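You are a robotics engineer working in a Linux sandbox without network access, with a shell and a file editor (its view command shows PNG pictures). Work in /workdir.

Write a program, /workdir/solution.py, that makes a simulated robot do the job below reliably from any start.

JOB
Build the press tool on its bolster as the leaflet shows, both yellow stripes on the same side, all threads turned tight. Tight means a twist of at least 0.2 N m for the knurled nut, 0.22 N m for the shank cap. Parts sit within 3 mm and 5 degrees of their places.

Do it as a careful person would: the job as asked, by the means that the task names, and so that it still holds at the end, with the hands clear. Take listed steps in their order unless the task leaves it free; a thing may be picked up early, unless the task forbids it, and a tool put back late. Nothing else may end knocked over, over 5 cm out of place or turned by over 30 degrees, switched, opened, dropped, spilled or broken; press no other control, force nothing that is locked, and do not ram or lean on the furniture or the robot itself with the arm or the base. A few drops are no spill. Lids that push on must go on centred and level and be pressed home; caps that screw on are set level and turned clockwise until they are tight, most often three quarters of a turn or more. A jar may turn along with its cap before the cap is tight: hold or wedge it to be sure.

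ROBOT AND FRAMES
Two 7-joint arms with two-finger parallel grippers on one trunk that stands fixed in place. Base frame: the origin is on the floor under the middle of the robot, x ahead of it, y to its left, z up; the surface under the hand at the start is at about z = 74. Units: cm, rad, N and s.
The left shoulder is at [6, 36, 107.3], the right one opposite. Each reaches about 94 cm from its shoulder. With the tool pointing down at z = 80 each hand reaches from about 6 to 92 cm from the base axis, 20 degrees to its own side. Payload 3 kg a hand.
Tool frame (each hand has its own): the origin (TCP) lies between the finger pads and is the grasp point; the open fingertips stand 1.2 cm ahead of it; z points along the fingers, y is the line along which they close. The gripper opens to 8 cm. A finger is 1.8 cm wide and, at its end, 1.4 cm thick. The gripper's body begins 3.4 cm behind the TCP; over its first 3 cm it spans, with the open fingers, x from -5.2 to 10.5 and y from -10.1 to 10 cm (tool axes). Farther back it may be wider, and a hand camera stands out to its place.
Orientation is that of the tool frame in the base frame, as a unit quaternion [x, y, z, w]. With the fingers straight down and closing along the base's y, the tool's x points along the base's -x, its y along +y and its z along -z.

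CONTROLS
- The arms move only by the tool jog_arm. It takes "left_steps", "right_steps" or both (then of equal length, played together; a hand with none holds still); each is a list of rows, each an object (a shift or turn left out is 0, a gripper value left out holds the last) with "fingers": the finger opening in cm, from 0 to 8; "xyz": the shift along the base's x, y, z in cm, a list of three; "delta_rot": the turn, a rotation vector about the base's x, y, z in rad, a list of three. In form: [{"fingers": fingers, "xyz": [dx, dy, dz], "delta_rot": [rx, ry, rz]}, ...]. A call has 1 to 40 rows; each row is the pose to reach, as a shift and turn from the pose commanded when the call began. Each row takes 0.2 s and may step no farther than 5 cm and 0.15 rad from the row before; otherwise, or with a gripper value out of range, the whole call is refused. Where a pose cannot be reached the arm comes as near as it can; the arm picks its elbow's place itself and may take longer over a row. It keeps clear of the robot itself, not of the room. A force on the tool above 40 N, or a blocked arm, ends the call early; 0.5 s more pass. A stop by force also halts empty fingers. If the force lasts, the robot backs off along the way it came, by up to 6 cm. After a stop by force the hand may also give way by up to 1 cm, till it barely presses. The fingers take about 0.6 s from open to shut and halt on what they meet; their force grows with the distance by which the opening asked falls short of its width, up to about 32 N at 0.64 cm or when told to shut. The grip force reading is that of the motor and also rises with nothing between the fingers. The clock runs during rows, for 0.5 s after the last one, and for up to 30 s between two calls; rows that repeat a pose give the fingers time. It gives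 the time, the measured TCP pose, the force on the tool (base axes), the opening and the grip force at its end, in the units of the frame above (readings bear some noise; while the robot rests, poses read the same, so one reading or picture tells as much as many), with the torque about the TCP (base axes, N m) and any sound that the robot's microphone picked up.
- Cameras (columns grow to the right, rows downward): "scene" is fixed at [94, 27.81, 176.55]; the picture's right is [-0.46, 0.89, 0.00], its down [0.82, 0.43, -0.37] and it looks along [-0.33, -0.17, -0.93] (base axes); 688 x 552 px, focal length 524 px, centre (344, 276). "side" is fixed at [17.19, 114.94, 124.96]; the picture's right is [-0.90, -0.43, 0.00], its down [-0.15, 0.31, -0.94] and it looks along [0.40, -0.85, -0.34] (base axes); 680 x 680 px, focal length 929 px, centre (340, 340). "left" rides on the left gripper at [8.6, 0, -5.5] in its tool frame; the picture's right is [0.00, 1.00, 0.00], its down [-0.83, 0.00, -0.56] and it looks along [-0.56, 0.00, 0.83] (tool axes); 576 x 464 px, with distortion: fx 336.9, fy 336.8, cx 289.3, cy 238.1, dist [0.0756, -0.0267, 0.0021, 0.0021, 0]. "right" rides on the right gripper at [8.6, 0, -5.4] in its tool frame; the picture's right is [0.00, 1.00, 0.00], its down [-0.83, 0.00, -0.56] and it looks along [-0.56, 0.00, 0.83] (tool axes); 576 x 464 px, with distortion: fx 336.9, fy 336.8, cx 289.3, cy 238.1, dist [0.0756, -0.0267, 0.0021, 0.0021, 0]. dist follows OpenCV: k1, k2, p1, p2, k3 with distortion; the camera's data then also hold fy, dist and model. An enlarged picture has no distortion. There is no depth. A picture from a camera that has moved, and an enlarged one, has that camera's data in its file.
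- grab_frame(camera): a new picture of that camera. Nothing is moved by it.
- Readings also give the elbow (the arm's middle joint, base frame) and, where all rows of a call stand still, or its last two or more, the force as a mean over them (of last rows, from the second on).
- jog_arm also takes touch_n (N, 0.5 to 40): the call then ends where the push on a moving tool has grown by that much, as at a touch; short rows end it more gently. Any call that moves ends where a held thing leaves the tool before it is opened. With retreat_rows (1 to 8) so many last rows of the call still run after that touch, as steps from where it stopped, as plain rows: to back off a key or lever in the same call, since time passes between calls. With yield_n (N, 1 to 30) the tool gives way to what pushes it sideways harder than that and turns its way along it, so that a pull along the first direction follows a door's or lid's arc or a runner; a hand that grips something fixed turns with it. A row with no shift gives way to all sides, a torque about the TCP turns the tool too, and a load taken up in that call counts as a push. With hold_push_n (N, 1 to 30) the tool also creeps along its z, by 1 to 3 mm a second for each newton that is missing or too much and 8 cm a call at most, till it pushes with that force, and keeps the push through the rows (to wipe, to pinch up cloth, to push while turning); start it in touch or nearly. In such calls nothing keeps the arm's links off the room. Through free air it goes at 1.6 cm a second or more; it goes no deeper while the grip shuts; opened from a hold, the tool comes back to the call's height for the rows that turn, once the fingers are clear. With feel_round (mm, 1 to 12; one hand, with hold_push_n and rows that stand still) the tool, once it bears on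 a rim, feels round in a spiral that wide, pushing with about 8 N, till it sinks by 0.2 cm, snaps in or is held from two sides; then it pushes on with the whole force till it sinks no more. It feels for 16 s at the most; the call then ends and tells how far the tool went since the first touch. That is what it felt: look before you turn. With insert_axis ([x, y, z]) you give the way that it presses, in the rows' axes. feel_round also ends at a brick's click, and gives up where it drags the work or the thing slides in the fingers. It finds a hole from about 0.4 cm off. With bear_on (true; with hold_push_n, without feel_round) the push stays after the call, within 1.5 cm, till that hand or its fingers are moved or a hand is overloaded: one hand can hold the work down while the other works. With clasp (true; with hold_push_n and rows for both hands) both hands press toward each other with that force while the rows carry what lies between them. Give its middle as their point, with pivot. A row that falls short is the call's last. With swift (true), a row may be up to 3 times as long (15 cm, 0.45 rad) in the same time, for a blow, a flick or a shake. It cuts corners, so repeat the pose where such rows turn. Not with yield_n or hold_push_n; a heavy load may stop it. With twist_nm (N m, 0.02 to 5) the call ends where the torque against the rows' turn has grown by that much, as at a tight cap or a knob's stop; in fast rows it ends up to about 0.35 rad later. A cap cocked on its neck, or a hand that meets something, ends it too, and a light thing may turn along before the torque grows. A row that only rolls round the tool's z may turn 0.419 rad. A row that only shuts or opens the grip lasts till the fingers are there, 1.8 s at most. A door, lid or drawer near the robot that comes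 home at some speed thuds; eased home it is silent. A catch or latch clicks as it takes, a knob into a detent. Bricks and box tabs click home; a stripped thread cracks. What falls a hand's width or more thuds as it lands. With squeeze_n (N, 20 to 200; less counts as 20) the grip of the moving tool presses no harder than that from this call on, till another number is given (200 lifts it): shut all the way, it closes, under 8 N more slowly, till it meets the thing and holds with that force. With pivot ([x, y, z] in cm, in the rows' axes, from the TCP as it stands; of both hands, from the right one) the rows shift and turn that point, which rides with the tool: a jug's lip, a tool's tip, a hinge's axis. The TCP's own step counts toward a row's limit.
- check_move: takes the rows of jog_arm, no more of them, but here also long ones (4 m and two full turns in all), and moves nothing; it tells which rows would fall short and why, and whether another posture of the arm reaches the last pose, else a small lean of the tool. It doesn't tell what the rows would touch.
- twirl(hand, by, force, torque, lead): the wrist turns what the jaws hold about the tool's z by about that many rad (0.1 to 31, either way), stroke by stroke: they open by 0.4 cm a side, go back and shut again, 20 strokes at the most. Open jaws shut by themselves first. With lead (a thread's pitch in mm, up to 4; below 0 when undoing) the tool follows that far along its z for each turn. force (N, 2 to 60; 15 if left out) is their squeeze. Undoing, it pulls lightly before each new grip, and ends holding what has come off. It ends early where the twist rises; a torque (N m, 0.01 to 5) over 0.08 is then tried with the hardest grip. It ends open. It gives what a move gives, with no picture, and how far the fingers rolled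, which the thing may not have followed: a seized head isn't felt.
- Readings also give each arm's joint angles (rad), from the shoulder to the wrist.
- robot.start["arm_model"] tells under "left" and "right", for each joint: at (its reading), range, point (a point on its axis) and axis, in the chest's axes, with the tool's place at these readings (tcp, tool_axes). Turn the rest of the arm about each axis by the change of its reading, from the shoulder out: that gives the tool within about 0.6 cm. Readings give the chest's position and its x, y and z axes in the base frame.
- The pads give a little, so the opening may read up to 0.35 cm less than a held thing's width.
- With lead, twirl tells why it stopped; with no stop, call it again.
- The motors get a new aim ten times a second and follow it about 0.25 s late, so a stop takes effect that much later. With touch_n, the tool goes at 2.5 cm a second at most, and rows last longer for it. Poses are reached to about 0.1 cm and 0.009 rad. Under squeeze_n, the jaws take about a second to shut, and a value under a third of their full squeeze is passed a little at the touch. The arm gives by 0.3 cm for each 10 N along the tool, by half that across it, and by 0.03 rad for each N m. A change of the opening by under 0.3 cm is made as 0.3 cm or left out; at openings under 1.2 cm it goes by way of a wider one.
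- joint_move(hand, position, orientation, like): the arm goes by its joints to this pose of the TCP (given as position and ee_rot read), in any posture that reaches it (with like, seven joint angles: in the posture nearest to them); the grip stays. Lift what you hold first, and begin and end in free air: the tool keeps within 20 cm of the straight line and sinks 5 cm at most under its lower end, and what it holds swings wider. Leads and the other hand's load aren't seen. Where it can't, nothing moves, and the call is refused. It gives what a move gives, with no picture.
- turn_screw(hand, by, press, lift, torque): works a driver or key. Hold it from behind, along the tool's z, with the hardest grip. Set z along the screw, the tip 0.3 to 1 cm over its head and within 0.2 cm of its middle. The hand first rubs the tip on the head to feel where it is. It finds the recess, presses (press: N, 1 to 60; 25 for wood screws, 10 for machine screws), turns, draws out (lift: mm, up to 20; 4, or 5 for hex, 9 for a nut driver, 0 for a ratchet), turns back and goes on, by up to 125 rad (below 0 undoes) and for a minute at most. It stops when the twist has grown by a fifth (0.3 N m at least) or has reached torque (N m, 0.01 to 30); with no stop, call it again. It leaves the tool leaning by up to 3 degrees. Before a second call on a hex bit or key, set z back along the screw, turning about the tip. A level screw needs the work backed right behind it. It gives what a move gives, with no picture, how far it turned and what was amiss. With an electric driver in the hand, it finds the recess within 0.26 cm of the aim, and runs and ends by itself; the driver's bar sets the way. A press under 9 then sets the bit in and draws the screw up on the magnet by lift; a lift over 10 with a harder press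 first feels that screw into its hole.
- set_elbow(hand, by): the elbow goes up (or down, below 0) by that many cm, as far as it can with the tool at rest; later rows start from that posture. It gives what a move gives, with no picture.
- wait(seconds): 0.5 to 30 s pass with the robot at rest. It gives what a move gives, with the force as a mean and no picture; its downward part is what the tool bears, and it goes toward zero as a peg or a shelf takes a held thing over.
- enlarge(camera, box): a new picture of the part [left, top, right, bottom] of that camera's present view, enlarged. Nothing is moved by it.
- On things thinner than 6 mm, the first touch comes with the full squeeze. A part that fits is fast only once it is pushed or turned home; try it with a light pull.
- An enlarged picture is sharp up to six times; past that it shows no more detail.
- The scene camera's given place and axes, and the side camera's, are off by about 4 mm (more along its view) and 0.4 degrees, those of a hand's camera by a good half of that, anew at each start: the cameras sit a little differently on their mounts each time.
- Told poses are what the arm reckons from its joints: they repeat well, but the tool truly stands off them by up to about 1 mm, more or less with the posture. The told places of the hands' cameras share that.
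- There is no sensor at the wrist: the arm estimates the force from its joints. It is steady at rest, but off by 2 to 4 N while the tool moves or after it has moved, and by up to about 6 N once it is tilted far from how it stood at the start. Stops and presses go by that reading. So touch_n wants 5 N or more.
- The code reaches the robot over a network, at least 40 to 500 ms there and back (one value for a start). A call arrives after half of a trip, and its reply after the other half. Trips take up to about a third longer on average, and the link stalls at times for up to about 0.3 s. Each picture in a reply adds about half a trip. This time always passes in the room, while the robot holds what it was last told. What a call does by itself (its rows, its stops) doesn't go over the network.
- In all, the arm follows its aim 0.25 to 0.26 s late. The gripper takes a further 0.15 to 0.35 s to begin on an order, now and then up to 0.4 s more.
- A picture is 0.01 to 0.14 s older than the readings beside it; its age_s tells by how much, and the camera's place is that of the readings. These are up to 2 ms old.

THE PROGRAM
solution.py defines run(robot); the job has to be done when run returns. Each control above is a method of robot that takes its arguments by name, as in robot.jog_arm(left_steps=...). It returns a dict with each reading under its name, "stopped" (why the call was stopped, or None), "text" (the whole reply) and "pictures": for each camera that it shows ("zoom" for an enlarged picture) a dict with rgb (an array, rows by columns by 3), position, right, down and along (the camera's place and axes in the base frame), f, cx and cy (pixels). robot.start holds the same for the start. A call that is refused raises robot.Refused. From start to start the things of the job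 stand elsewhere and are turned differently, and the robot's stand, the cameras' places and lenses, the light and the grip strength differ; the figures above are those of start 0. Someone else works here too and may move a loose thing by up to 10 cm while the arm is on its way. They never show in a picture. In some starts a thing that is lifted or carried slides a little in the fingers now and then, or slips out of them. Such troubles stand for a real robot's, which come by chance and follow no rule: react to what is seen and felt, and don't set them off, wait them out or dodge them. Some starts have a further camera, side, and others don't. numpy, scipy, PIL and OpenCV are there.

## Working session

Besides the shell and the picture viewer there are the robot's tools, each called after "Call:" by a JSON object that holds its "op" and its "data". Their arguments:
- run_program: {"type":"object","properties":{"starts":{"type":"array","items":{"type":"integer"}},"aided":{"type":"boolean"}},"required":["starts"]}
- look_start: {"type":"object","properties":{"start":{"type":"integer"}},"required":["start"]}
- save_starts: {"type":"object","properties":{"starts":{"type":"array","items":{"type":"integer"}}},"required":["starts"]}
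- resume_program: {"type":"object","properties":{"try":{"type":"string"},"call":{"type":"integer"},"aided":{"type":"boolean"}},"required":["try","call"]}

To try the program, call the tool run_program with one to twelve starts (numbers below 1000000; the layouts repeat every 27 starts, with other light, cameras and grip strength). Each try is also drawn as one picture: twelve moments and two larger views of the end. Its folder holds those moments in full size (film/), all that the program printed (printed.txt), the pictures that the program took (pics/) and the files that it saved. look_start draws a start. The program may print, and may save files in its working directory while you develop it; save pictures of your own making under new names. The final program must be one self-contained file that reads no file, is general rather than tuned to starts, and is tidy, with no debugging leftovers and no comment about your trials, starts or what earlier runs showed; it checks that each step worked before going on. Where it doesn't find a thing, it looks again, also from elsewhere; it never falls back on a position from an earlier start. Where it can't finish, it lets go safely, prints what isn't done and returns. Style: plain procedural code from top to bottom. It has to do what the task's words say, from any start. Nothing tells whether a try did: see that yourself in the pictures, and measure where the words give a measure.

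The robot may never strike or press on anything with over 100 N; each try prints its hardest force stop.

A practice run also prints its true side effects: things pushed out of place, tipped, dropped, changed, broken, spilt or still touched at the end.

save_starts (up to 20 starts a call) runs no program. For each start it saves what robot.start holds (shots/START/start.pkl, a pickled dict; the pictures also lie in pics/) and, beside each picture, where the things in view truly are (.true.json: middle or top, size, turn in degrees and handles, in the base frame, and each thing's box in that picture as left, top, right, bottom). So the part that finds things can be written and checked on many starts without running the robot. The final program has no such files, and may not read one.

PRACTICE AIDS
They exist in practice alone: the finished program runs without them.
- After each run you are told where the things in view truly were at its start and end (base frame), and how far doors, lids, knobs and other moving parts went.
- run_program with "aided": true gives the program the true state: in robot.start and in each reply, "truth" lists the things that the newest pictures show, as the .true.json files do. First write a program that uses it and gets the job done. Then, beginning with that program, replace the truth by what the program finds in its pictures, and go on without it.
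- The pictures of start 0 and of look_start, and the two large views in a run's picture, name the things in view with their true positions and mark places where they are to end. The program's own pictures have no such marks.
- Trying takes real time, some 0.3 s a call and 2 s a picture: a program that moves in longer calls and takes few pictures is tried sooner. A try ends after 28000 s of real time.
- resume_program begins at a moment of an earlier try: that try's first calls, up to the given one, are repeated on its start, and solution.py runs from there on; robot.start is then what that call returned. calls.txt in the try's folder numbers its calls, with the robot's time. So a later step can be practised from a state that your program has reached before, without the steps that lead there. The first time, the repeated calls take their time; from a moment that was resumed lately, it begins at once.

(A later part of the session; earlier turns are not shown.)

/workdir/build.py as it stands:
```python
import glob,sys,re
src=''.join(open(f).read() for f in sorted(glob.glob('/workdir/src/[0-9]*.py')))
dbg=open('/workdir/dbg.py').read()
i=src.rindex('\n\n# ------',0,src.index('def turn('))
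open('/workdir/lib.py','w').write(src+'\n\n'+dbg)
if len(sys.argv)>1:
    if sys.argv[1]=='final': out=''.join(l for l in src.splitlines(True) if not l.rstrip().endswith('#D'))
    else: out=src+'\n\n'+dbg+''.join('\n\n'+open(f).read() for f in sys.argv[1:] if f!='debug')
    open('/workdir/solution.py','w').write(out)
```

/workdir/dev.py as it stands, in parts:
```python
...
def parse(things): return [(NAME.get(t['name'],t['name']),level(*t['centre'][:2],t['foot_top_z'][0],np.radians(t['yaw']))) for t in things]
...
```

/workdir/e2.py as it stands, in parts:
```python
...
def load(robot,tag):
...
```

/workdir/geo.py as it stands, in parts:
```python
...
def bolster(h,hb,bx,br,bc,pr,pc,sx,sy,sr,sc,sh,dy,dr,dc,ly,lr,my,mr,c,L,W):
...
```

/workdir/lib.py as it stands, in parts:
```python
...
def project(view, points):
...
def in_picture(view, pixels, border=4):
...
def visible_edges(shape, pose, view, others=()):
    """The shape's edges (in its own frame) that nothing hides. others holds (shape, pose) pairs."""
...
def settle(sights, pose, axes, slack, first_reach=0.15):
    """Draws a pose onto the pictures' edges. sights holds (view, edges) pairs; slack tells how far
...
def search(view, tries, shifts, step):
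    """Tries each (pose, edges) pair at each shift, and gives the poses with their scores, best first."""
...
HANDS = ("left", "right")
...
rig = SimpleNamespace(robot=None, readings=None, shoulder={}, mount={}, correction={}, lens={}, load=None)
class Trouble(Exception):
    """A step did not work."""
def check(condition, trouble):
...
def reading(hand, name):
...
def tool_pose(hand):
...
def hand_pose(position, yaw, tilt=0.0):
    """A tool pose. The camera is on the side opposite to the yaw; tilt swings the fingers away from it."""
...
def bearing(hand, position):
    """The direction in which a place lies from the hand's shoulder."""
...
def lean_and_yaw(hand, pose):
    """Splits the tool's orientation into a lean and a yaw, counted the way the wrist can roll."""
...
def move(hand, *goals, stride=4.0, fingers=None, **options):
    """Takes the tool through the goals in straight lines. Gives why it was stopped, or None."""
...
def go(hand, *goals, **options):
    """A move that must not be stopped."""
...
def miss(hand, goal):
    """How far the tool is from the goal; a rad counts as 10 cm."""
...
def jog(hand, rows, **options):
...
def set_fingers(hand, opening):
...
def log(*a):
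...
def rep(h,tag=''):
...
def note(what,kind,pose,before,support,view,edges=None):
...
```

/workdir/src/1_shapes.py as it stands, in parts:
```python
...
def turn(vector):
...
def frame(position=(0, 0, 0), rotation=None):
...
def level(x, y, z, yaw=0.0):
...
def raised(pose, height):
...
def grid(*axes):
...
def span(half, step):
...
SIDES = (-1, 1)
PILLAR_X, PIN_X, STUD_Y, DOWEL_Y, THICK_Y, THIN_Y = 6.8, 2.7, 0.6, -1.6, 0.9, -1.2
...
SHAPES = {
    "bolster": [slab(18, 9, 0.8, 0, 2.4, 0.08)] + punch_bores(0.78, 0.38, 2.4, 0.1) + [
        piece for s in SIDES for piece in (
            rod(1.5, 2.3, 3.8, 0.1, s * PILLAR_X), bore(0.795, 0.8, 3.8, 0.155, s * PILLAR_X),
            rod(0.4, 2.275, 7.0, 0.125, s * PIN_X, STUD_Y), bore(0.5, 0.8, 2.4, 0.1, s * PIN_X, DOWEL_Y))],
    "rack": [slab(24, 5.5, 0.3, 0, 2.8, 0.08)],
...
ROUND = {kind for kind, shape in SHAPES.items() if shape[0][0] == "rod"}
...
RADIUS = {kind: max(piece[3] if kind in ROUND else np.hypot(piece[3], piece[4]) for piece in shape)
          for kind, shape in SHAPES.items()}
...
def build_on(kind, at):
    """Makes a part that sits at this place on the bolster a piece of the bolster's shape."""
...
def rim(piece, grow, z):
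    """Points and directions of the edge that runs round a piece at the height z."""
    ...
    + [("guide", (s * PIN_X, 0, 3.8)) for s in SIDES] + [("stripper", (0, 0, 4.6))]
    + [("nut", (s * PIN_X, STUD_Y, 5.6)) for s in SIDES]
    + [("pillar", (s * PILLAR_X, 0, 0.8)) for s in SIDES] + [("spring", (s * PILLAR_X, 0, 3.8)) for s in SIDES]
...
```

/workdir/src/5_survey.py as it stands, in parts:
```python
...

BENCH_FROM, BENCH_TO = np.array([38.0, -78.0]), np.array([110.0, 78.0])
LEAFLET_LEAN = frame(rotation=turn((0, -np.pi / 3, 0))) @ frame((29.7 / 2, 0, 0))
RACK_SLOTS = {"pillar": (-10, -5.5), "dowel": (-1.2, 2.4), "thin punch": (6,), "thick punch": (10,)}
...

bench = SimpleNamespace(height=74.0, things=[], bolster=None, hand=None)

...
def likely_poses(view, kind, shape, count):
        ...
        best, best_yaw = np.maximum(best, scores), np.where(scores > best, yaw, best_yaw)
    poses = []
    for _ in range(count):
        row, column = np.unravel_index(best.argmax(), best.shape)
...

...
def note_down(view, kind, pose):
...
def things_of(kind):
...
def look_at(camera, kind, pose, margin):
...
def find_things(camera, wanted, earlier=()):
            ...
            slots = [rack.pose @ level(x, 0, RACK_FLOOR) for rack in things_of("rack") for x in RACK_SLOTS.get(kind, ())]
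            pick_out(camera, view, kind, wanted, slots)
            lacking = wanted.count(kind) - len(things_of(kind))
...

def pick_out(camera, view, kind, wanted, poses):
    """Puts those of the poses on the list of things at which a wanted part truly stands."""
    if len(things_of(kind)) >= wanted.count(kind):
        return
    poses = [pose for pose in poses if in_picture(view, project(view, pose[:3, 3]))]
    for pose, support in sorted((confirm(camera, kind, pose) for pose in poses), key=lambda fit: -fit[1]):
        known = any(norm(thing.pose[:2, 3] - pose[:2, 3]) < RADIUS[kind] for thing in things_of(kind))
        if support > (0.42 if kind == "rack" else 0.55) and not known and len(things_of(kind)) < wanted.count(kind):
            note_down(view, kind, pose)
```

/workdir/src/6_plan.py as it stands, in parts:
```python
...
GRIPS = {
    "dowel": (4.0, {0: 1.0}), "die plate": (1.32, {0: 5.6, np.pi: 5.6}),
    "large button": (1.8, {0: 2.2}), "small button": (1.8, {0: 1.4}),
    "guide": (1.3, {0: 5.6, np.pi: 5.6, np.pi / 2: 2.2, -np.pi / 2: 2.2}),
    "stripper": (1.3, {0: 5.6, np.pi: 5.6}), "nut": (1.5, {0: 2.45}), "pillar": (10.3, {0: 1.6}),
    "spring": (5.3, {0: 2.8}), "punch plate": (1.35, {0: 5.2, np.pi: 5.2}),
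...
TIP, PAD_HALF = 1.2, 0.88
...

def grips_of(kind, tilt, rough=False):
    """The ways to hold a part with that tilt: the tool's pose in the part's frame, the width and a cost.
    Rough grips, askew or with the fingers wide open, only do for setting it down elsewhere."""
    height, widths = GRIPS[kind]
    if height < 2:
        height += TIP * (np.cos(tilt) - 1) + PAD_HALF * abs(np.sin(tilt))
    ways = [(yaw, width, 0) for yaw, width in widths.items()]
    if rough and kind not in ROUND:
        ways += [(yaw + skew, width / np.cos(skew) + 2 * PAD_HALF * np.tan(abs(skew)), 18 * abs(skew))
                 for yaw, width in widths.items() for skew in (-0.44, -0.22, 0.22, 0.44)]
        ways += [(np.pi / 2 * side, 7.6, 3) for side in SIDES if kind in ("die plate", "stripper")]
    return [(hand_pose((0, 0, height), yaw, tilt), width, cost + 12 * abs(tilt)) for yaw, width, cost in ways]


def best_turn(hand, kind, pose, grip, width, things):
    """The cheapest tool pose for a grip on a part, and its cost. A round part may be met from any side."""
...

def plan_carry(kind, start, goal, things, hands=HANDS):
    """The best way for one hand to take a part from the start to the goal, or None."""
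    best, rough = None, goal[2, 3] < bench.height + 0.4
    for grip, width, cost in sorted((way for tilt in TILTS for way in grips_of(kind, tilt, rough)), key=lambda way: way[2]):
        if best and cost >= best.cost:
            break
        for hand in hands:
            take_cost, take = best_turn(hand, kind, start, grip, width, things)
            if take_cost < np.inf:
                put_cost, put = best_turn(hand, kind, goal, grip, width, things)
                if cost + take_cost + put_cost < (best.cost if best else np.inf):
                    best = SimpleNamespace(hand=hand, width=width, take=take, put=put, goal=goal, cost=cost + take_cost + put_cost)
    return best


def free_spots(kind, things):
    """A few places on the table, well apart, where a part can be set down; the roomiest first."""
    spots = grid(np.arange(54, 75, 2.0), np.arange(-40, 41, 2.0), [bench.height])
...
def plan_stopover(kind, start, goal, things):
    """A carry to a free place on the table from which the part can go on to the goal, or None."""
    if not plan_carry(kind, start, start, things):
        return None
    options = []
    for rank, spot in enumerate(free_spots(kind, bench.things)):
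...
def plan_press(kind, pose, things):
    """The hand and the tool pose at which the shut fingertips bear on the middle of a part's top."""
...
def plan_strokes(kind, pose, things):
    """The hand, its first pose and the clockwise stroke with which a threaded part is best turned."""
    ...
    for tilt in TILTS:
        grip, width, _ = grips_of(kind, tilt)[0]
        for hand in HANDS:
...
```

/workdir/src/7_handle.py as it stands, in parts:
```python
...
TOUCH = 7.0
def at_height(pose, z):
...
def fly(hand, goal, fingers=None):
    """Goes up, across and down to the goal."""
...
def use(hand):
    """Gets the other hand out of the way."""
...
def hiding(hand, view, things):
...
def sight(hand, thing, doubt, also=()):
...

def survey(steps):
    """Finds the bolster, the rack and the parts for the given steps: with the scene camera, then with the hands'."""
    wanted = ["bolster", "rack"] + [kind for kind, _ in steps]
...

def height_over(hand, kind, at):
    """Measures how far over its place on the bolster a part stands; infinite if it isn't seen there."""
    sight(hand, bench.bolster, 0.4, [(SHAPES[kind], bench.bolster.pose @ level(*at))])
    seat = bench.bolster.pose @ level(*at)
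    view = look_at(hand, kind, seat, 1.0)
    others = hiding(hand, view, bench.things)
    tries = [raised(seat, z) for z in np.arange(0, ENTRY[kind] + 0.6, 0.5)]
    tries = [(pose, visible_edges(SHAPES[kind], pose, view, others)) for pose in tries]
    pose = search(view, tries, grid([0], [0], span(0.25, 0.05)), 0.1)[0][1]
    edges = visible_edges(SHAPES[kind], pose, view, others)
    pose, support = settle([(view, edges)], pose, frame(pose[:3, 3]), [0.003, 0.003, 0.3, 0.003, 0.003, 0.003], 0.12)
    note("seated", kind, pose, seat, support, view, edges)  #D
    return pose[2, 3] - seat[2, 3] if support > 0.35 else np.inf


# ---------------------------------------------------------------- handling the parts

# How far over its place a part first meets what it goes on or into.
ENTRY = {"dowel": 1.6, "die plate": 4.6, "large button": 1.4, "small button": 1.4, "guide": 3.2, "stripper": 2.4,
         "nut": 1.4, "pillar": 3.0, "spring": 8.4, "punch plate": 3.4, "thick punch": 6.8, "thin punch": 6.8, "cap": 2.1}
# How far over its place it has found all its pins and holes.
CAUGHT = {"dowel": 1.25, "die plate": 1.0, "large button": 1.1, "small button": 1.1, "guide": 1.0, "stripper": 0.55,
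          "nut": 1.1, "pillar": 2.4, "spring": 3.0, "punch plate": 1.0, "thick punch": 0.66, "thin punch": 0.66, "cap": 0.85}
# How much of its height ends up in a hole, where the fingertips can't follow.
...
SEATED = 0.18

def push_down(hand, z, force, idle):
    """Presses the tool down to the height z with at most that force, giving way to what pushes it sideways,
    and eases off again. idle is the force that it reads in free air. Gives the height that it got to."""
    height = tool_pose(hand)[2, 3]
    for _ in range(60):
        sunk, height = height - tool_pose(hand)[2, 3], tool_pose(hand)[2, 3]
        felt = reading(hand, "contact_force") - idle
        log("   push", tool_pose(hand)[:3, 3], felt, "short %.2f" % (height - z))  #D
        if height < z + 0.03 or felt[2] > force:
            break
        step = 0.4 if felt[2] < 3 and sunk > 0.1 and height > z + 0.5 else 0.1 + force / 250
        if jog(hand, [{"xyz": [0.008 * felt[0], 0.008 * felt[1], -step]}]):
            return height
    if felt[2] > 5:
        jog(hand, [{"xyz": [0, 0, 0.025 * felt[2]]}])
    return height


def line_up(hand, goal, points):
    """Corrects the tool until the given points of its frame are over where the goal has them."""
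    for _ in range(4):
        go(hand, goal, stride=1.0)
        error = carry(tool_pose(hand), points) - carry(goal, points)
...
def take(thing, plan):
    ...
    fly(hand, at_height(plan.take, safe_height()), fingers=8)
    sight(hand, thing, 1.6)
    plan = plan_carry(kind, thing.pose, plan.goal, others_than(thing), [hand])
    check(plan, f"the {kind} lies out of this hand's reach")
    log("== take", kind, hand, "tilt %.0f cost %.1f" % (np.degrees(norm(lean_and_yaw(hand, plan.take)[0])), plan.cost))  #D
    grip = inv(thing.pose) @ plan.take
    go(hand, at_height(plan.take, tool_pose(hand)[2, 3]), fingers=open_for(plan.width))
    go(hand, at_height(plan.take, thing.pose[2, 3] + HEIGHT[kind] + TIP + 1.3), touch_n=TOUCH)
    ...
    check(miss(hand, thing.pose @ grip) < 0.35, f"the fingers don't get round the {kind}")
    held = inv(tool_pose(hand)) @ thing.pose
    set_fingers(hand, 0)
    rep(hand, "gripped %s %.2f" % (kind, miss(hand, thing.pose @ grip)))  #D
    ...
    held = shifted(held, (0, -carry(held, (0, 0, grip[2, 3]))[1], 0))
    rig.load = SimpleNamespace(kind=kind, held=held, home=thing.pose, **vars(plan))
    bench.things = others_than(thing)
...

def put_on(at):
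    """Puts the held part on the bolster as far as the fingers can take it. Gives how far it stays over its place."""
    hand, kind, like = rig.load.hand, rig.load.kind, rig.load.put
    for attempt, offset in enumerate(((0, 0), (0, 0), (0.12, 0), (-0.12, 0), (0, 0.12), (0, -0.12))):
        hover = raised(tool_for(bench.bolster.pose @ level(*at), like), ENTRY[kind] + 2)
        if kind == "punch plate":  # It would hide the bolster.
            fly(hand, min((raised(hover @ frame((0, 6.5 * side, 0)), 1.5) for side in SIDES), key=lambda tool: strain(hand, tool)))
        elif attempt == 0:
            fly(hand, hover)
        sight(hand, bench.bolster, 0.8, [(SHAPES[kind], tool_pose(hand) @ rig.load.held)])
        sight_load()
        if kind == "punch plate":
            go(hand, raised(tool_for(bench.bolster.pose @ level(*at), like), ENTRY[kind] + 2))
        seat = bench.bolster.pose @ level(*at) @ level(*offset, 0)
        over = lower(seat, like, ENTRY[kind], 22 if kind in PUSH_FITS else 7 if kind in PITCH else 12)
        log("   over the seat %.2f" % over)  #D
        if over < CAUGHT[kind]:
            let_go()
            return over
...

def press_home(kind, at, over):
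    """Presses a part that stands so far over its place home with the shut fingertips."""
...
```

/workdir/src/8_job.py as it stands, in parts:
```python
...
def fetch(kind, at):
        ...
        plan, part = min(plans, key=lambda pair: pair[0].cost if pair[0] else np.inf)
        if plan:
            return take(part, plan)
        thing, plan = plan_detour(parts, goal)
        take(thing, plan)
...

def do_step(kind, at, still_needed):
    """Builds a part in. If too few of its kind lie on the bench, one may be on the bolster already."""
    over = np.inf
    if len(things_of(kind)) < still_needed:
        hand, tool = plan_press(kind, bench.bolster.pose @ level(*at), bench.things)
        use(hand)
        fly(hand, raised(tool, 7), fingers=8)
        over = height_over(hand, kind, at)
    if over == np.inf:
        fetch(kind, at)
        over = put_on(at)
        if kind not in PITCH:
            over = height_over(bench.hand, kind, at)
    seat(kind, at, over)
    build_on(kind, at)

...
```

```bash
cd /workdir && awk '/==== step 1 /{f=1} f' runs/028_start0/log.txt | grep -E "push|seated|down|over the|line up" | cut -c1-110 | head -90
```

```text
   line up [-0.017  0.001 -0.017  0.001]
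down l t 148.0 p [68.33, 1.98, 80.11] F [2.1, -1.1, -1.0] Tz -0.08 w 0.92 31.4 | stopped in row 4 (left hand):
   push [68.33  1.98 80.11] [ 2.3 -1.3 -1.5] short 1.34
   push [68.33  1.98 80.11] [-0.5  0.1  3. ] short 1.34
   push [68.34  1.97 80.11] [-1.7  0.9  6.7] short 1.34
   push [68.39  1.95 80.05] [-1.8  0.9  9. ] short 1.28
   push [68.33  1.94 79.85] [ 0.2 -0.2  8.3] short 1.08
   push [68.34  1.94 79.85] [-2.4  0.1 11.4] short 1.08
   push [68.35  1.93 79.85] [-1.6  1.1 14.3] short 1.08
   push [68.47  1.89 79.77] [-0.7  0.9 16. ] short 1.00
   push [68.48  1.88 79.72] [-0.1  1.  17.4] short 0.95
   push [68.49  1.88 79.64] [ 0.5 -0.2 19.6] short 0.87
   push [68.49  1.88 79.63] [-1.4  0.7 23.5] short 0.86
   over the seat 0.86
[15] seated dowel [  68.25    2.02   76.06 -100.16] d [ 0.   -0.    1.25  0.13  0.    0.  ] q 0.39 rt 223
   line up [-0.041 -0.015]
   push [68.26  1.97 81.49] [-1.2  0.3  0.5] short 1.18
   push [68.27  1.96 81.48] [-2.4  1.   3.7] short 1.17
   push [68.27  1.96 81.47] [-2.4 -0.1  6.9] short 1.16
   push [68.27  1.95 81.47] [-2.   1.1 10.2] short 1.16
   push [68.27  1.92 81.48] [-4.3  2.2 15.6] short 1.17
   push [68.26  1.92 81.48] [-4.1  1.6 18.4] short 1.17
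   push [68.26  1.91 81.47] [-5.6  2.5 22.1] short 1.16
   push [68.26  1.91 81.47] [-7.4  3.6 25.7] short 1.16
   push [68.26  1.93 81.46] [-7.3  2.8 28.7] short 1.15
   push [68.24  1.92 81.44] [-7.2  3.9 32.1] short 1.13
[18] seated dowel [  68.26    2.03   75.59 -100.18] d [-0.   -0.    0.77  0.42 -0.06  0.  ] q 0.54 rt 238
   line up [-0.021  0.024]
   push [68.31  2.04 81.29] [ 0.7 -0.4 -0.1] short 0.98
   push [68.3   2.03 81.29] [1.2 1.  2.9] short 0.98
   push [68.34  2.   81.28] [-1.   1.   6.6] short 0.97
   push [68.33  2.   81.28] [-0.8  1.5 11.5] short 0.97
   push [68.34  2.   81.28] [-2.2  2.4 14.7] short 0.97
   push [68.35  2.   81.27] [-3.8  3.4 18.4] short 0.96
   push [68.35  2.01 81.27] [-3.6  2.4 21.2] short 0.96
   push [68.36  2.01 81.26] [-5.4  3.2 25. ] short 0.95
   push [68.35  2.01 81.25] [-7.2  4.2 28.5] short 0.94
   push [68.34  2.01 81.24] [-5.1  3.8 30.8] short 0.93
[21] seated dowel [  68.26    2.02   75.35 -100.14] d [-0.   -0.    0.56  0.4  -0.11  0.  ] q 0.56 rt 256
   line up [-0.026  0.008]
   push [68.32  1.97 81.18] [ 0.1  0.4 -0.1] short 0.87
   push [68.27  2.02 81.19] [ 1.5 -0.1  2.5] short 0.88
   push [68.32  2.   81.18] [-0.8  0.9  6.4] short 0.87
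   push [68.35  1.98 81.17] [-0.7  1.  11.1] short 0.86
   push [68.36  1.96 81.16] [-0.7  0.1 14.2] short 0.85
   push [68.38  1.95 81.15] [-1.9  1.1 17.5] short 0.84
   push [68.39  1.96 81.15] [-3.7  2.3 21.1] short 0.84
   push [68.39  1.99 81.12] [-5.2  3.3 24.8] short 0.81
   push [68.4  2.  81.1] [-3.9  2.6 27.3] short 0.79
   push [68.4   2.01 81.08] [-5.3  3.4 30.7] short 0.77
[24] seated dowel [  68.27    2.03   75.09 -100.14] d [-0.   -0.    0.29  0.11 -0.07 -0.  ] q 0.49 rt 273
```

```bash
cd /workdir && awk '/==== step 4 /{f=1} f' runs/028_start3/log.txt | grep -E "push|seated|down|over the|line up|TROU|take" | cut -c1-130 | head -70
```

```text
== take small button right tilt 0 cost 0.0
   line up [-0.009  0.016 -0.009  0.016]
down r t 395.2 p [77.54, -6.15, 79.58] F [2.0, 1.8, 0.7] Tz 0.16 w 1.32 28.9 | stopped in row 3 (right hand): TOUCH
   push [77.54 -6.15 79.58] [-0.4  0.6  0.1] short 0.46
   push [77.55 -6.13 79.58] [-2.8 -0.2  4. ] short 0.46
   push [77.54 -6.11 79.56] [-3.3 -0.4  5.1] short 0.44
   push [77.54 -6.11 79.56] [-4.1  0.3  8. ] short 0.44
   push [77.54 -6.11 79.56] [-6.1 -0.8 11.3] short 0.44
   push [77.54 -6.13 79.48] [-4.8 -1.6 12.7] short 0.36
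   push [77.51 -6.11 79.26] [-5.2 -0.9 12. ] short 0.14
   push [77.52 -6.1  79.1 ] [-3.1  0.3 13.2] short -0.02
   over the seat 0.90
[47] seated small button [77.55 -6.16 77.47  3.43] d [-0.   -0.    1.01  0.03 -0.08  0.  ] q 0.43 rt 525
   line up [0.057 0.012]
   line up [-0.085 -0.   ]
   line up [ 0.017 -0.03 ]
   push [77.62 -6.12 80.22] [ 0.1  1.1 -1. ] short 1.44
   push [77.66 -6.09 80.02] [-0.6  0.7 -0.1] short 1.24
   push [77.64 -6.08 79.97] [-0.8  0.4  4.5] short 1.19
   push [77.68 -6.07 79.96] [-0.6  1.5  8.4] short 1.18
   push [77.69 -6.06 79.9 ] [-1.7  1.3 10.8] short 1.12
   push [77.69 -6.07 79.85] [-2.2  1.  12.9] short 1.07
   push [77.72 -6.07 79.56] [-1.7  0.6 12.2] short 0.78
   push [77.73 -6.05 79.35] [-1.8  1.2 10.9] short 0.57
   push [77.72 -6.03 79.19] [-1.4  1.1 11.1] short 0.41
   push [77.73 -6.03 79.02] [-1.6  0.9 10. ] short 0.24
   push [77.73 -6.03 79.02] [-4.9 -0.6 15.3] short 0.24
   push [77.73 -6.03 79.02] [-6.5 -1.3 18.2] short 0.24
   push [77.73 -6.04 79.02] [-5.  -1.8 20.9] short 0.24
   push [77.73 -6.03 79.02] [-6.8 -2.6 24.3] short 0.24
   push [77.73 -6.03 79.02] [-5.4 -2.9 27. ] short 0.24
   push [77.73 -6.04 79.02] [-6.6 -2.  31.5] short 0.24
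!!!! TROUBLE small button the arm fell short t 431.0 call 286
!!!! TROUBLE small button the small button is not where it was t 461.8 call 315
!!!! TROUBLE small button the small button is not where it was t 489.5 call 341
!!!! TROUBLE small button the small button is not where it was t 517.0 call 367
!!!! TROUBLE small button the small button is not where it was t 546.4 call 393
```

```bash
cd /workdir && cat > t_push.py <<'E'
import re,glob,numpy as np
np.set_printoptions(precision=3,suppress=True,linewidth=200)
for r in sorted(glob.glob('runs/028_*')):
    seqs=[];cur=[];hand='l';tilt=0;kind=''
    for l in open(r+'/log.txt'):
        m=re.match(r'== take (.*) (left|right) tilt (\S+)',l)
        if m: kind,hand,tilt=m[1],m[2],m[3]
        m=re.match(r'\s+push \[(.*?)\] \[(.*?)\] short (\S+)',l)
        if m: cur.append([*map(float,m[1].split()),*map(float,m[2].split()),float(m[3])])
        else:
            if len(cur)>6: seqs.append((kind,hand,tilt,np.array(cur),l.startswith('   over')))
            cur=[]
    for kind,hand,tilt,a,grip in seqs:
        force=22 if grip else 30
        sh=np.array([6,36 if hand=='left' else -36]); d=sh-a[0,:2]; R=np.linalg.norm(d); d/=R
        aim=a[0,:3].copy(); U=[]
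        for i in range(len(a)):
            U.append(aim-a[i,:3]); sunk=a[i-1,2]-a[i,2] if i else 0
            step=.4 if a[i,5]<3 and sunk>.1 and a[i,6]>.5 else .1+force/250
            aim=aim+[.008*a[i,3],.008*a[i,4],-step]
        U=np.array(U); ur=U[:,:2]@d; Fr=a[:,3:5]@d
        print(r[9:],kind[:12],hand[0],tilt,'grip' if grip else 'tips','R %.0f'%R,'end: Fz %.0f Fr %.1f uz %.2f ur %.2f'%(a[-1,5],Fr[-1],U[-1,2],ur[-1]),'drift r %.2f'%((a[-1,:2]-a[0,:2])@d),'C %.3f'%(-U[-1,2]/a[-1,5]), 'Fr last3 %.1f'%Fr[-3:].mean())
E
python3 t_push.py
```

```text
start0 dowel l 0 grip R 69 end: Fz 19 Fr 1.5 uz -1.05 ur 0.20 drift r 0.01 C 0.055 Fr last3 1.5
start0 dowel l 0 grip R 71 end: Fz 24 Fr 1.6 uz -1.40 ur 0.24 drift r -0.19 C 0.060 Fr last3 0.5
start0 dowel l 0 tips R 71 end: Fz 32 Fr 8.2 uz -1.93 ur 0.32 drift r -0.01 C 0.060 Fr last3 8.1
start0 dowel l 0 tips R 71 end: Fz 31 Fr 6.3 uz -1.93 ur 0.27 drift r -0.04 C 0.063 Fr last3 7.0
start0 dowel l 0 tips R 71 end: Fz 31 Fr 6.3 uz -1.88 ur 0.20 drift r -0.05 C 0.061 Fr last3 5.7
start11 dowel l 6 grip R 81 end: Fz 22 Fr 3.3 uz -1.43 ur 0.30 drift r -0.02 C 0.064 Fr last3 2.7
start11 dowel l 12 grip R 81 end: Fz 18 Fr 0.4 uz -1.22 ur 0.27 drift r 0.01 C 0.068 Fr last3 0.3
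start11 die plate r 0 grip R 73 end: Fz 2 Fr 0.3 uz -0.29 ur 0.02 drift r -0.05 C 0.193 Fr last3 -0.7
start11 large button r 0 grip R 74 end: Fz 13 Fr 2.1 uz -0.64 ur 0.08 drift r 0.13 C 0.048 Fr last3 3.8
start11 large button r 0 tips R 74 end: Fz 31 Fr 6.5 uz -1.92 ur 0.32 drift r -0.12 C 0.062 Fr last3 4.0
start11 small button r 0 grip R 73 end: Fz 16 Fr 5.5 uz -0.88 ur 0.09 drift r 0.05 C 0.053 Fr last3 4.8
start11 small button r 0 tips R 73 end: Fz 32 Fr 5.3 uz -2.06 ur 0.32 drift r -0.06 C 0.064 Fr last3 3.3
start17 dowel l 0 grip R 73 end: Fz 10 Fr 1.6 uz -0.82 ur 0.03 drift r 0.04 C 0.086 Fr last3 1.7
start17 dowel l 0 grip R 69 end: Fz 22 Fr 2.7 uz -1.22 ur 0.17 drift r -0.01 C 0.054 Fr last3 2.8
start17 dowel l 0 tips R 68 end: Fz 30 Fr 5.6 uz -1.69 ur 0.30 drift r 0.04 C 0.056 Fr last3 5.5
start17 die plate l 0 grip R 70 end: Fz 4 Fr 2.3 uz -0.36 ur 0.04 drift r 0.03 C 0.092 Fr last3 1.5
start17 large button l 0 grip R 70 end: Fz 15 Fr 3.3 uz -0.87 ur 0.11 drift r 0.05 C 0.058 Fr last3 3.9
start3 dowel l 12 grip R 81 end: Fz 15 Fr 1.3 uz -0.87 ur 0.07 drift r -0.06 C 0.057 Fr last3 0.3
start3 dowel l 23 grip R 86 end: Fz 20 Fr 1.1 uz -1.49 ur 0.23 drift r 0.04 C 0.075 Fr last3 1.6
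start3 large button r 0 grip R 78 end: Fz 16 Fr 2.5 uz -0.97 ur 0.22 drift r -0.02 C 0.063 Fr last3 2.8
start3 large button r 0 tips R 78 end: Fz 30 Fr 2.9 uz -2.01 ur 0.28 drift r -0.06 C 0.066 Fr last3 1.8
start3 small button r 0 grip R 78 end: Fz 13 Fr 2.7 uz -0.84 ur 0.21 drift r -0.00 C 0.063 Fr last3 4.3
start3 small button r 0 tips R 78 end: Fz 32 Fr 6.9 uz -2.28 ur 0.43 drift r -0.13 C 0.072 Fr last3 6.7
start4 dowel l 0 grip R 77 end: Fz 22 Fr 5.9 uz -1.41 ur 0.29 drift r -0.04 C 0.063 Fr last3 4.1
start4 dowel l 0 tips R 77 end: Fz 33 Fr 7.1 uz -2.15 ur 0.39 drift r 0.06 C 0.065 Fr last3 6.5
start4 dowel l 0 grip R 72 end: Fz 23 Fr 5.1 uz -1.67 ur 0.26 drift r 0.04 C 0.073 Fr last3 4.6
start4 dowel l 0 tips R 72 end: Fz 25 Fr 6.5 uz -1.26 ur 0.22 drift r -0.07 C 0.050 Fr last3 5.6
start4 large button l 0 tips R 75 end: Fz 31 Fr 5.1 uz -1.87 ur 0.26 drift r -0.07 C 0.060 Fr last3 4.9
start4 small button l 0 grip R 75 end: Fz 15 Fr 0.4 uz -0.99 ur 0.14 drift r 0.02 C 0.067 Fr last3 2.4
start4 small button l 0 tips R 75 end: Fz 32 Fr 7.8 uz -2.06 ur 0.32 drift r -0.09 C 0.064 Fr last3 5.6
start4 guide l 0 grip R 78 end: Fz 14 Fr 4.0 uz -1.24 ur 0.12 drift r 0.05 C 0.089 Fr last3 3.0
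start4 guide l 0 grip R 72 end: Fz 13 Fr 3.2 uz -1.09 ur 0.15 drift r 0.03 C 0.082 Fr last3 2.5
start8 dowel l 0 grip R 73 end: Fz 24 Fr 2.4 uz -1.57 ur 0.14 drift r 0.03 C 0.067 Fr last3 2.2
start8 dowel l 0 grip R 78 end: Fz 22 Fr 4.9 uz -1.68 ur 0.19 drift r -0.02 C 0.076 Fr last3 3.6
start8 dowel l 0 tips R 78 end: Fz 32 Fr 8.0 uz -2.09 ur 0.33 drift r -0.04 C 0.065 Fr last3 7.2
start8 large button l 0 grip R 77 end: Fz 17 Fr 0.1 uz -1.11 ur 0.18 drift r 0.03 C 0.067 Fr last3 3.4
start8 large button l 0 tips R 77 end: Fz 31 Fr 1.8 uz -1.84 ur 0.11 drift r -0.12 C 0.060 Fr last3 1.5
start8 small button l 0 grip R 76 end: Fz 14 Fr 0.1 uz -1.03 ur 0.23 drift r 0.06 C 0.072 Fr last3 5.1
start8 small button l 0 tips R 76 end: Fz 31 Fr 5.9 uz -1.99 ur 0.33 drift r -0.04 C 0.064 Fr last3 5.8
start8 guide r 0 grip R 73 end: Fz 1 Fr -0.8 uz -0.18 ur -0.03 drift r 0.05 C 0.260 Fr last3 -0.1
start8 stripper r 0 grip R 73 end: Fz 13 Fr 4.3 uz -0.73 ur 0.03 drift r 0.04 C 0.057 Fr last3 3.1
```

```bash
cd /workdir && cat > p1.py <<'E'
import re
def sub(f,a,b):
    s=open('src/'+f).read(); assert s.count(a)==1,(f,a,s.count(a)); open('src/'+f,'w').write(s.replace(a,b))
def subdef(f,name,new):
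    s=open('src/'+f).read(); i=s.index('def '+name+'('); m=re.search(r'\n\n\n',s[i:]); j=i+m.start() if m else len(s.rstrip('\n'))
    open('src/'+f,'w').write(s[:i]+new.strip('\n')+s[j:])
E
cat > p2.py <<'E'
from p1 import *
sub('1_shapes.py','(s * PIN_X, STUD_Y, 5.6)','(s * PIN_X, STUD_Y, 5.7)')
sub('7_handle.py','"nut": 1.4, "pillar": 3.0','"nut": 1.3, "pillar": 3.0')
sub('7_handle.py','"nut": 1.1, "pillar": 2.4','"nut": 1.0, "pillar": 2.4')
# survey
sub('5_survey.py','bench = SimpleNamespace(height=74.0, things=[], bolster=None, hand=None)',
'''# What is known of the bench. mirages are things that the scene camera showed but a hand did not find;
# over tells how far over its place the present step's part stands, once it is on the bolster.
bench = SimpleNamespace(height=74.0, things=[], mirages=[], bolster=None, hand=None, over=np.inf)''')
sub('5_survey.py','BENCH_FROM, BENCH_TO = np.array([38.0, -78.0]), np.array([110.0, 78.0])','BENCH_FROM, BENCH_TO, BENCH_EDGE = np.array([38.0, -78.0]), np.array([110.0, 78.0]), 44.0')
sub('5_survey.py','''    poses = []
    for _ in range(count):''','''    best[:, :max(0, int((BENCH_EDGE - BENCH_FROM[0]) / cell) - half)] = -1e9
    poses = []
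    for _ in range(count):''')
subdef('5_survey.py','pick_out','''
def pick_out(camera, view, kind, wanted, poses):
    """Puts those of the poses on the list of things at which a wanted part truly stands."""
    if len(things_of(kind)) >= wanted.count(kind):
        return
    poses = [pose for pose in poses if in_picture(view, project(view, pose[:3, 3]))]
    mirages = [thing for thing in bench.mirages if thing.kind == kind and camera == "scene"]
    needed = 0.42 if kind == "rack" else 0.67 if kind in RACK_SLOTS else 0.6
    for pose, support in sorted((confirm(camera, kind, pose) for pose in poses), key=lambda fit: -fit[1]):
        known = any(norm(thing.pose[:2, 3] - pose[:2, 3]) < RADIUS[kind] for thing in things_of(kind) + mirages)
        if support > needed and not known and len(things_of(kind)) < wanted.count(kind):
            note_down(view, kind, pose)
''')
# planner: askew grips
subdef('6_plan.py','grips_of','''
def grips_of(kind, tilt, rough=False):
    """The ways to hold a part with that tilt: the tool's pose in the part's frame, the width, the angle by which
    the closing fingers turn the part, and a cost. Rough grips, askew or with the fingers wide open, only do for
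    setting it down elsewhere."""
    height, widths = GRIPS[kind]
    if height < 2:
        height += TIP * (np.cos(tilt) - 1) + PAD_HALF * abs(np.sin(tilt))
    ways = [(yaw, width, 0, 0) for yaw, width in widths.items()]
    if rough and kind not in ROUND:
        ways += [(yaw, width / np.cos(skew) + 2 * PAD_HALF * np.tan(abs(skew)), skew, 18 * abs(skew))
                 for yaw, width in widths.items() for skew in (-0.44, -0.22, 0.22, 0.44)]
        ways += [(np.pi / 2 * side, 7.6, 0, 3) for side in SIDES if kind in ("die plate", "stripper")]
    return [(hand_pose((0, 0, height), yaw, tilt), width, skew, cost + 12 * abs(tilt)) for yaw, width, skew, cost in ways]
''')
subdef('6_plan.py','plan_carry','''
def plan_carry(kind, start, goal, things, hands=HANDS):
    """The best way for one hand to take a part from the start to the goal, or None."""
    best, rough = None, goal[2, 3] < bench.height + 0.4
    ways = sorted((way for tilt in TILTS for way in grips_of(kind, tilt, rough)), key=lambda way: way[-1])
    for grip, width, skew, cost in ways:
        if best and cost >= best.cost:
            break
        for hand in hands:
            take_cost, take = best_turn(hand, kind, start @ level(0, 0, 0, skew), grip, width, things)
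            if take_cost < np.inf:
                put_cost, put = best_turn(hand, kind, goal, grip, width, things)
                total = cost + take_cost + put_cost
                if total < (best.cost if best else np.inf):
                    best = SimpleNamespace(hand=hand, width=width, skew=skew, take=take, put=put, goal=goal, cost=total)
    return best
''')
sub('6_plan.py','grip, width, _ = grips_of(kind, tilt)[0]','grip, width = grips_of(kind, tilt)[0][:2]')
sub('6_plan.py','''    if not plan_carry(kind, start, start, things):
        return None
''','''    if not any(best_turn(hand, kind, start @ level(0, 0, 0, skew), grip, width, things)[0] < np.inf
               for tilt in TILTS for grip, width, skew, _ in grips_of(kind, tilt, True) for hand in HANDS):
        return None
''')
# handling
subdef('7_handle.py','height_over','''
def height_over(hand, kind, at):
    """Measures how far over its place on the bolster a part stands; infinite if it isn't seen there."""
    sight(hand, bench.bolster, 0.4, [(SHAPES[kind], bench.bolster.pose @ level(*at))])
    seat = bench.bolster.pose @ level(*at)
    view = look_at(hand, kind, raised(seat, 0.3), 1.2)
    others = hiding(hand, view, bench.things)
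    tries = [raised(seat, z) for z in np.arange(0, ENTRY[kind] + 0.6, 0.5)]
    tries = [(pose, visible_edges(SHAPES[kind], pose, view, others)) for pose in tries]
    pose = search(view, tries, grid([0], [0], span(0.25, 0.05)), 0.1)[0][1]
    sights = [(view, visible_edges(SHAPES[kind], pose, view, others))]
    pose = settle(sights, pose, frame(pose[:3, 3]), [0.003, 0.003, 0.3, 0.003, 0.003, 0.003], 0.12)[0]
    support = settle(sights, pose, frame(pose[:3, 3]), [0.05, 0.05, 0.02, 0.03, 0.03, 0.003])[1]
    note("seated", kind, pose, seat, support, view, sights[0][1])  #D
    over = pose[2, 3] - seat[2, 3]
    flush = "button" in kind and over < SEATED  # Its empty hole has the same rim.
    return over if support > (0.63 if flush else 0.48) else np.inf
''')
subdef('7_handle.py','push_down','''
def push_down(hand, z, force, idle):
    """Presses the tool straight down to the height z with at most that force, and eases off again. idle is the
    force that it reads in free air. Gives the height that it got to."""
    place = aim = centre = tool_pose(hand)[:3, 3]
    # Under load the arm bends outward, which would cock the part; the aim leans inward to make up for it.
    inward = turn((0, 0, bearing(hand, place))) @ (-0.3, 0, 0)
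    for _ in range(60):
        sunk, place = place[2] - tool_pose(hand)[2, 3], tool_pose(hand)[:3, 3]
        felt = reading(hand, "contact_force") - idle
        log("   push", place, felt, "short %.2f" % (place[2] - z))  #D
        if place[2] < z + 0.03 or felt[2] > force:
            break
        step = 0.4 if felt[2] < 3 and sunk > 0.1 and place[2] > z + 0.5 else 0.1 + force / 220
        centre = centre + (0.008 * felt[0], 0.008 * felt[1], -step)
        before, aim = aim, centre + inward * max(0, place[2] - aim[2])
        if jog(hand, [{"xyz": (aim - before).tolist()}]):
            rep(hand, "   push stopped")  #D
            return min(place[2], tool_pose(hand)[2, 3])
    jog(hand, [{"xyz": (place - aim).tolist()}])
    return place[2]
''')
sub('7_handle.py','''    sight(hand, thing, 1.6)
''','''    try:
        sight(hand, thing, 1.6)
    except Trouble:
        bench.mirages.append(thing)
        raise
''')
sub('7_handle.py','''    held = inv(tool_pose(hand)) @ thing.pose
''','''    home = thing.pose @ level(0, 0, 0, plan.skew)
    held = inv(tool_pose(hand)) @ home
''')
sub('7_handle.py','home=thing.pose,','home=home,')
subdef('7_handle.py','put_on','''
def put_on(at):
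    """Puts the held part on the bolster as far as the fingers can take it."""
    hand, kind, like = rig.load.hand, rig.load.kind, rig.load.put
    fly(hand, raised(tool_for(bench.bolster.pose @ level(*at), like), ENTRY[kind] + 2))
    for offset in ((0, 0), (0, 0), (0.12, 0), (-0.12, 0), (0, 0.12), (0, -0.12)):
        if kind != "punch plate":
            sight(hand, bench.bolster, 0.8, [(SHAPES[kind], tool_pose(hand) @ rig.load.held)])
        sight_load()
        seat = bench.bolster.pose @ level(*at) @ level(*offset, 0)
        over = lower(seat, like, ENTRY[kind], 22 if kind in PUSH_FITS else 7 if kind in PITCH else 12)
        log("   over the seat %.2f" % over)  #D
        if over < CAUGHT[kind]:
            bench.over = over
            return let_go()
        go(hand, at_height(tool_pose(hand), tool_for(seat, like)[2, 3] + ENTRY[kind] + 2), stride=1.0)
    raise Trouble(f"the {kind} does not go on")
''')
subdef('7_handle.py','press_home','''
def come_over(hand, tool, height, fingers, kind, at):
    """Brings the hand to that height over a tool pose at the bolster. Gives the pose as measured from there."""
    if hand != bench.hand or miss(hand, tool) > 10:
        use(hand)
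        fly(hand, raised(tool, height), fingers=fingers)
    go(hand, raised(tool, height), fingers=fingers)
    local = inv(bench.bolster.pose) @ tool
    sight(hand, bench.bolster, 0.6, [(SHAPES[kind], raised(bench.bolster.pose @ level(*at), bench.over))])
    return bench.bolster.pose @ local


def press_home(kind, at, force):
    """Presses a part home with the shut fingertips, and feels how far over its place it stays."""
    hand, tool = plan_press(kind, bench.bolster.pose @ level(*at), bench.things)
    tool = come_over(hand, tool, bench.over + 3, 0, kind, at)
    line_up(hand, raised(tool, bench.over + 0.8), [(0, 0, TIP)])
    idle = reading(hand, "contact_force")
    move(hand, tool, stride=0.5, touch_n=TOUCH)
    bench.over = push_down(hand, tool[2, 3] - 0.3, force, idle) - tool[2, 3]
    log("   pressed to %.2f" % bench.over)  #D
    go(hand, raised(tool, bench.over + 3.5), stride=1.0)
    set_fingers(hand, 6)
''')
subdef('7_handle.py','tighten','''
def tighten(kind, at):
    """Runs a threaded part down stroke by stroke, and turns it on till the hardest grip slides over it."""
    hand, tool, stroke = plan_strokes(kind, bench.bolster.pose @ level(*at), bench.things)
    log("== tighten", kind, hand, "tilt %.0f stroke %.1f" % (np.degrees(norm(lean_and_yaw(hand, tool)[0])), stroke))  #D
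    opening, lead = open_for(GRIPS[kind][1][0]), PITCH[kind] / (2 * np.pi)
    tool = come_over(hand, tool, bench.over + 3.5, opening, kind, at)
    line_up(hand, raised(tool, bench.over + 3), [(0, 0, 0)])
    go(hand, raised(tool, bench.over), stride=0.5, touch_n=TOUCH)
    left, stalls = bench.over / lead, 0
    while stalls < 2:
        check(left > -25, f"the {kind} does not get tight")
        stopped, turned = spin(hand, stroke, 0, lead * stroke * (left > 0) + 0.08, twist_nm=0.28)
        left -= turned
        bench.over = max(0, left) * lead
        stalls = stalls + 1 if stopped and turned < 0.8 else 0
        if stopped:
            set_fingers(hand, opening)
            go(hand, raised(tool, bench.over))
            if stalls == 1:
                spin(hand, min(stroke, 1.2), 0, 0)
                spin(hand, -min(stroke, 1.2), opening, 0)
        else:
            spin(hand, -stroke, opening, -0.08)
    go(hand, raised(tool, 4.3), stride=1.0)
''')
sub('8_job.py','''        if plan:
            return take(part, plan)
''','''        if plan and kind == "punch plate":  # In the fingers it hides the bolster, so that is measured first.
            use(plan.hand)
            fly(plan.hand, raised(plan.put, ENTRY[kind] + 2), fingers=8)
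            sight(plan.hand, bench.bolster, 0.8)
        if plan:
            return take(part, plan)
''')
subdef('8_job.py','seat','''
def seat(kind, at):
    """Sees to it that the part on the bolster sits home, and is tight if it has a thread."""
    for attempt, force in enumerate((30, 38, 45, 45, 45)):
        stuck = attempt == 0 if kind in PITCH else kind in PUSH_FITS and bench.over > SEATED
        if not stuck:
            bench.over = height_over(bench.hand, kind, at)
            check(bench.over < np.inf, f"the {kind} is not seen on the bolster")
            if bench.over < SEATED:
                return
        if kind in PITCH:
            tighten(kind, at)
        else:
            press_home(kind, at, force)
    raise Trouble(f"the {kind} stays {bench.over:.1f} cm over its place")
''')
subdef('8_job.py','do_step','''
def do_step(kind, at, still_needed):
    """Builds a part in. If too few of its kind lie on the bench, one may be on the bolster already."""
    if bench.over < np.inf or len(things_of(kind)) < still_needed:
        hand, tool = plan_press(kind, bench.bolster.pose @ level(*at), bench.things)
        use(hand)
        fly(hand, raised(tool, 7), fingers=8)
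        bench.over = min(bench.over, height_over(hand, kind, at))
    if bench.over == np.inf:
        fetch(kind, at)
        put_on(at)
    seat(kind, at)
    build_on(kind, at)
    bench.over = np.inf
''')
sub('8_job.py','survey(steps)\n','survey(steps if bench.over == np.inf else steps[1:])\n')
E
python3 p2.py && python3 build.py && cat t_plan.py
```

```text
from dev import *
import time,sys,copy
S0=list(SHAPES['bolster'])
for s in map(int,sys.argv[1:]):
    SHAPES['bolster'][:]=S0; HEIGHT['bolster']=7
    fake(s); bench.things=[SimpleNamespace(kind=k,pose=T) for k,T in pickle.load(open(f'lay/{s}.pkl','rb'))]; bench.bolster=[t for t in bench.things if t.kind=='bolster'][0]; out=[]; t0=time.time()
    tl=lambda h,T:int(round(np.degrees(np.arcsin(-T[2,0]))))
    for kind,at in STEPS:
        seat=bench.bolster.pose@level(*at); goal=raised(seat,.8*(kind in SUNK))
        try:
          for k in range(6):
            parts=[t for t in bench.things if t.kind==kind]
            if not parts: break
            p,th=min([(plan_carry(kind,t.pose,goal,others_than(t)),t) for t in parts],key=lambda x:x[0].cost if x[0] else 1e9)
            if p:
                if p.cost>4.5: out.append('%s:%s%d(%.0f)'%(kind,p.hand[0],tl(p.hand,p.take),p.cost))
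                bench.things=others_than(th); break
            th,p=plan_detour(parts,goal); out.append('DETOUR %s %s%d(%.0f)'%(th.kind,p.hand[0],tl(p.hand,p.take),p.cost)); th.pose=p.goal
          if kind in PITCH:
            h,T,st=plan_strokes(kind,seat,bench.things)
            if st<2.9 or tl(h,T): out.append('turn %s %s%d %.1f'%(kind,h[0],tl(h,T),st))
          if kind in PUSH_FITS:
            h,T=plan_press(kind,seat,bench.things)
            if tl(h,T): out.append('press %s %d'%(kind,tl(h,T)))
        except Trouble as e: out.append('FAIL '+str(e))
        build_on(kind,at)
    print(s,'%.0fs'%(time.time()-t0),', '.join(out),flush=True)
```

```bash
cd /workdir && (python3 t_plan.py 0 1 2 3 4 5 6 7 8 9 > /tmp/a.txt 2>&1 & python3 t_plan.py 10 11 12 13 14 15 16 17 18 19 > /tmp/b.txt 2>&1; wait; cat /tmp/a.txt /tmp/b.txt)
```

```text
0 10s die plate:l0(5), DETOUR pillar l0(0), DETOUR pillar l0(0), guide:l-27(16)
1 6s guide:l-18(8), DETOUR guide l12(8)
2 4s spring:l12(6)
3 9s dowel:l23(10), press dowel -6, DETOUR die plate l0(0), DETOUR large button l0(0), guide:l-23(7), DETOUR stripper r0(3), turn nut r12 1.7, pillar:l-31(8), spring:r18(7)
4 4s 
5 4s die plate:l0(5)
6 4s punch plate:r18(6)
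7 4s stripper:r18(5)
8 10s DETOUR die plate l0(3), DETOUR small button l23(6), DETOUR guide l-36(20)
9 4s spring:r18(6)
10 6s DETOUR large button l18(4)
11 14s DETOUR die plate r-31(8), DETOUR large button l0(0), DETOUR guide l0(0), DETOUR stripper r-31(14), punch plate:r-12(6)
12 4s spring:r12(5)
13 4s 
14 5s spring:r-31(9), DETOUR punch plate r-36(10)
15 9s DETOUR guide l12(7), DETOUR stripper l0(4), DETOUR punch plate r0(0)
16 10s press dowel -6, DETOUR guide l-18(5), DETOUR stripper l6(3), turn nut r12 1.7, spring:l18(6), turn cap l6 2.3
17 3s 
18 6s die plate:l0(5), DETOUR small button l-18(4), spring:l-31(9), spring:r18(6), DETOUR punch plate r6(3)
19 3s punch plate:r18(6)
```

```bash
cd /workdir && python3 build.py debug && python3 -c "import ast;ast.parse(open('solution.py').read())" && python3 -m pyflakes solution.py 2>/dev/null | head; free -m; df -h /workdir | tail -1; du -sh runs
```

```text
               total        used        free      shared  buff/cache   available
Mem:            3984         349        3508          13         346        3634
Swap:              0           0           0
/dev/vda        252G  2.2G   79G   3% /
554M	runs
```

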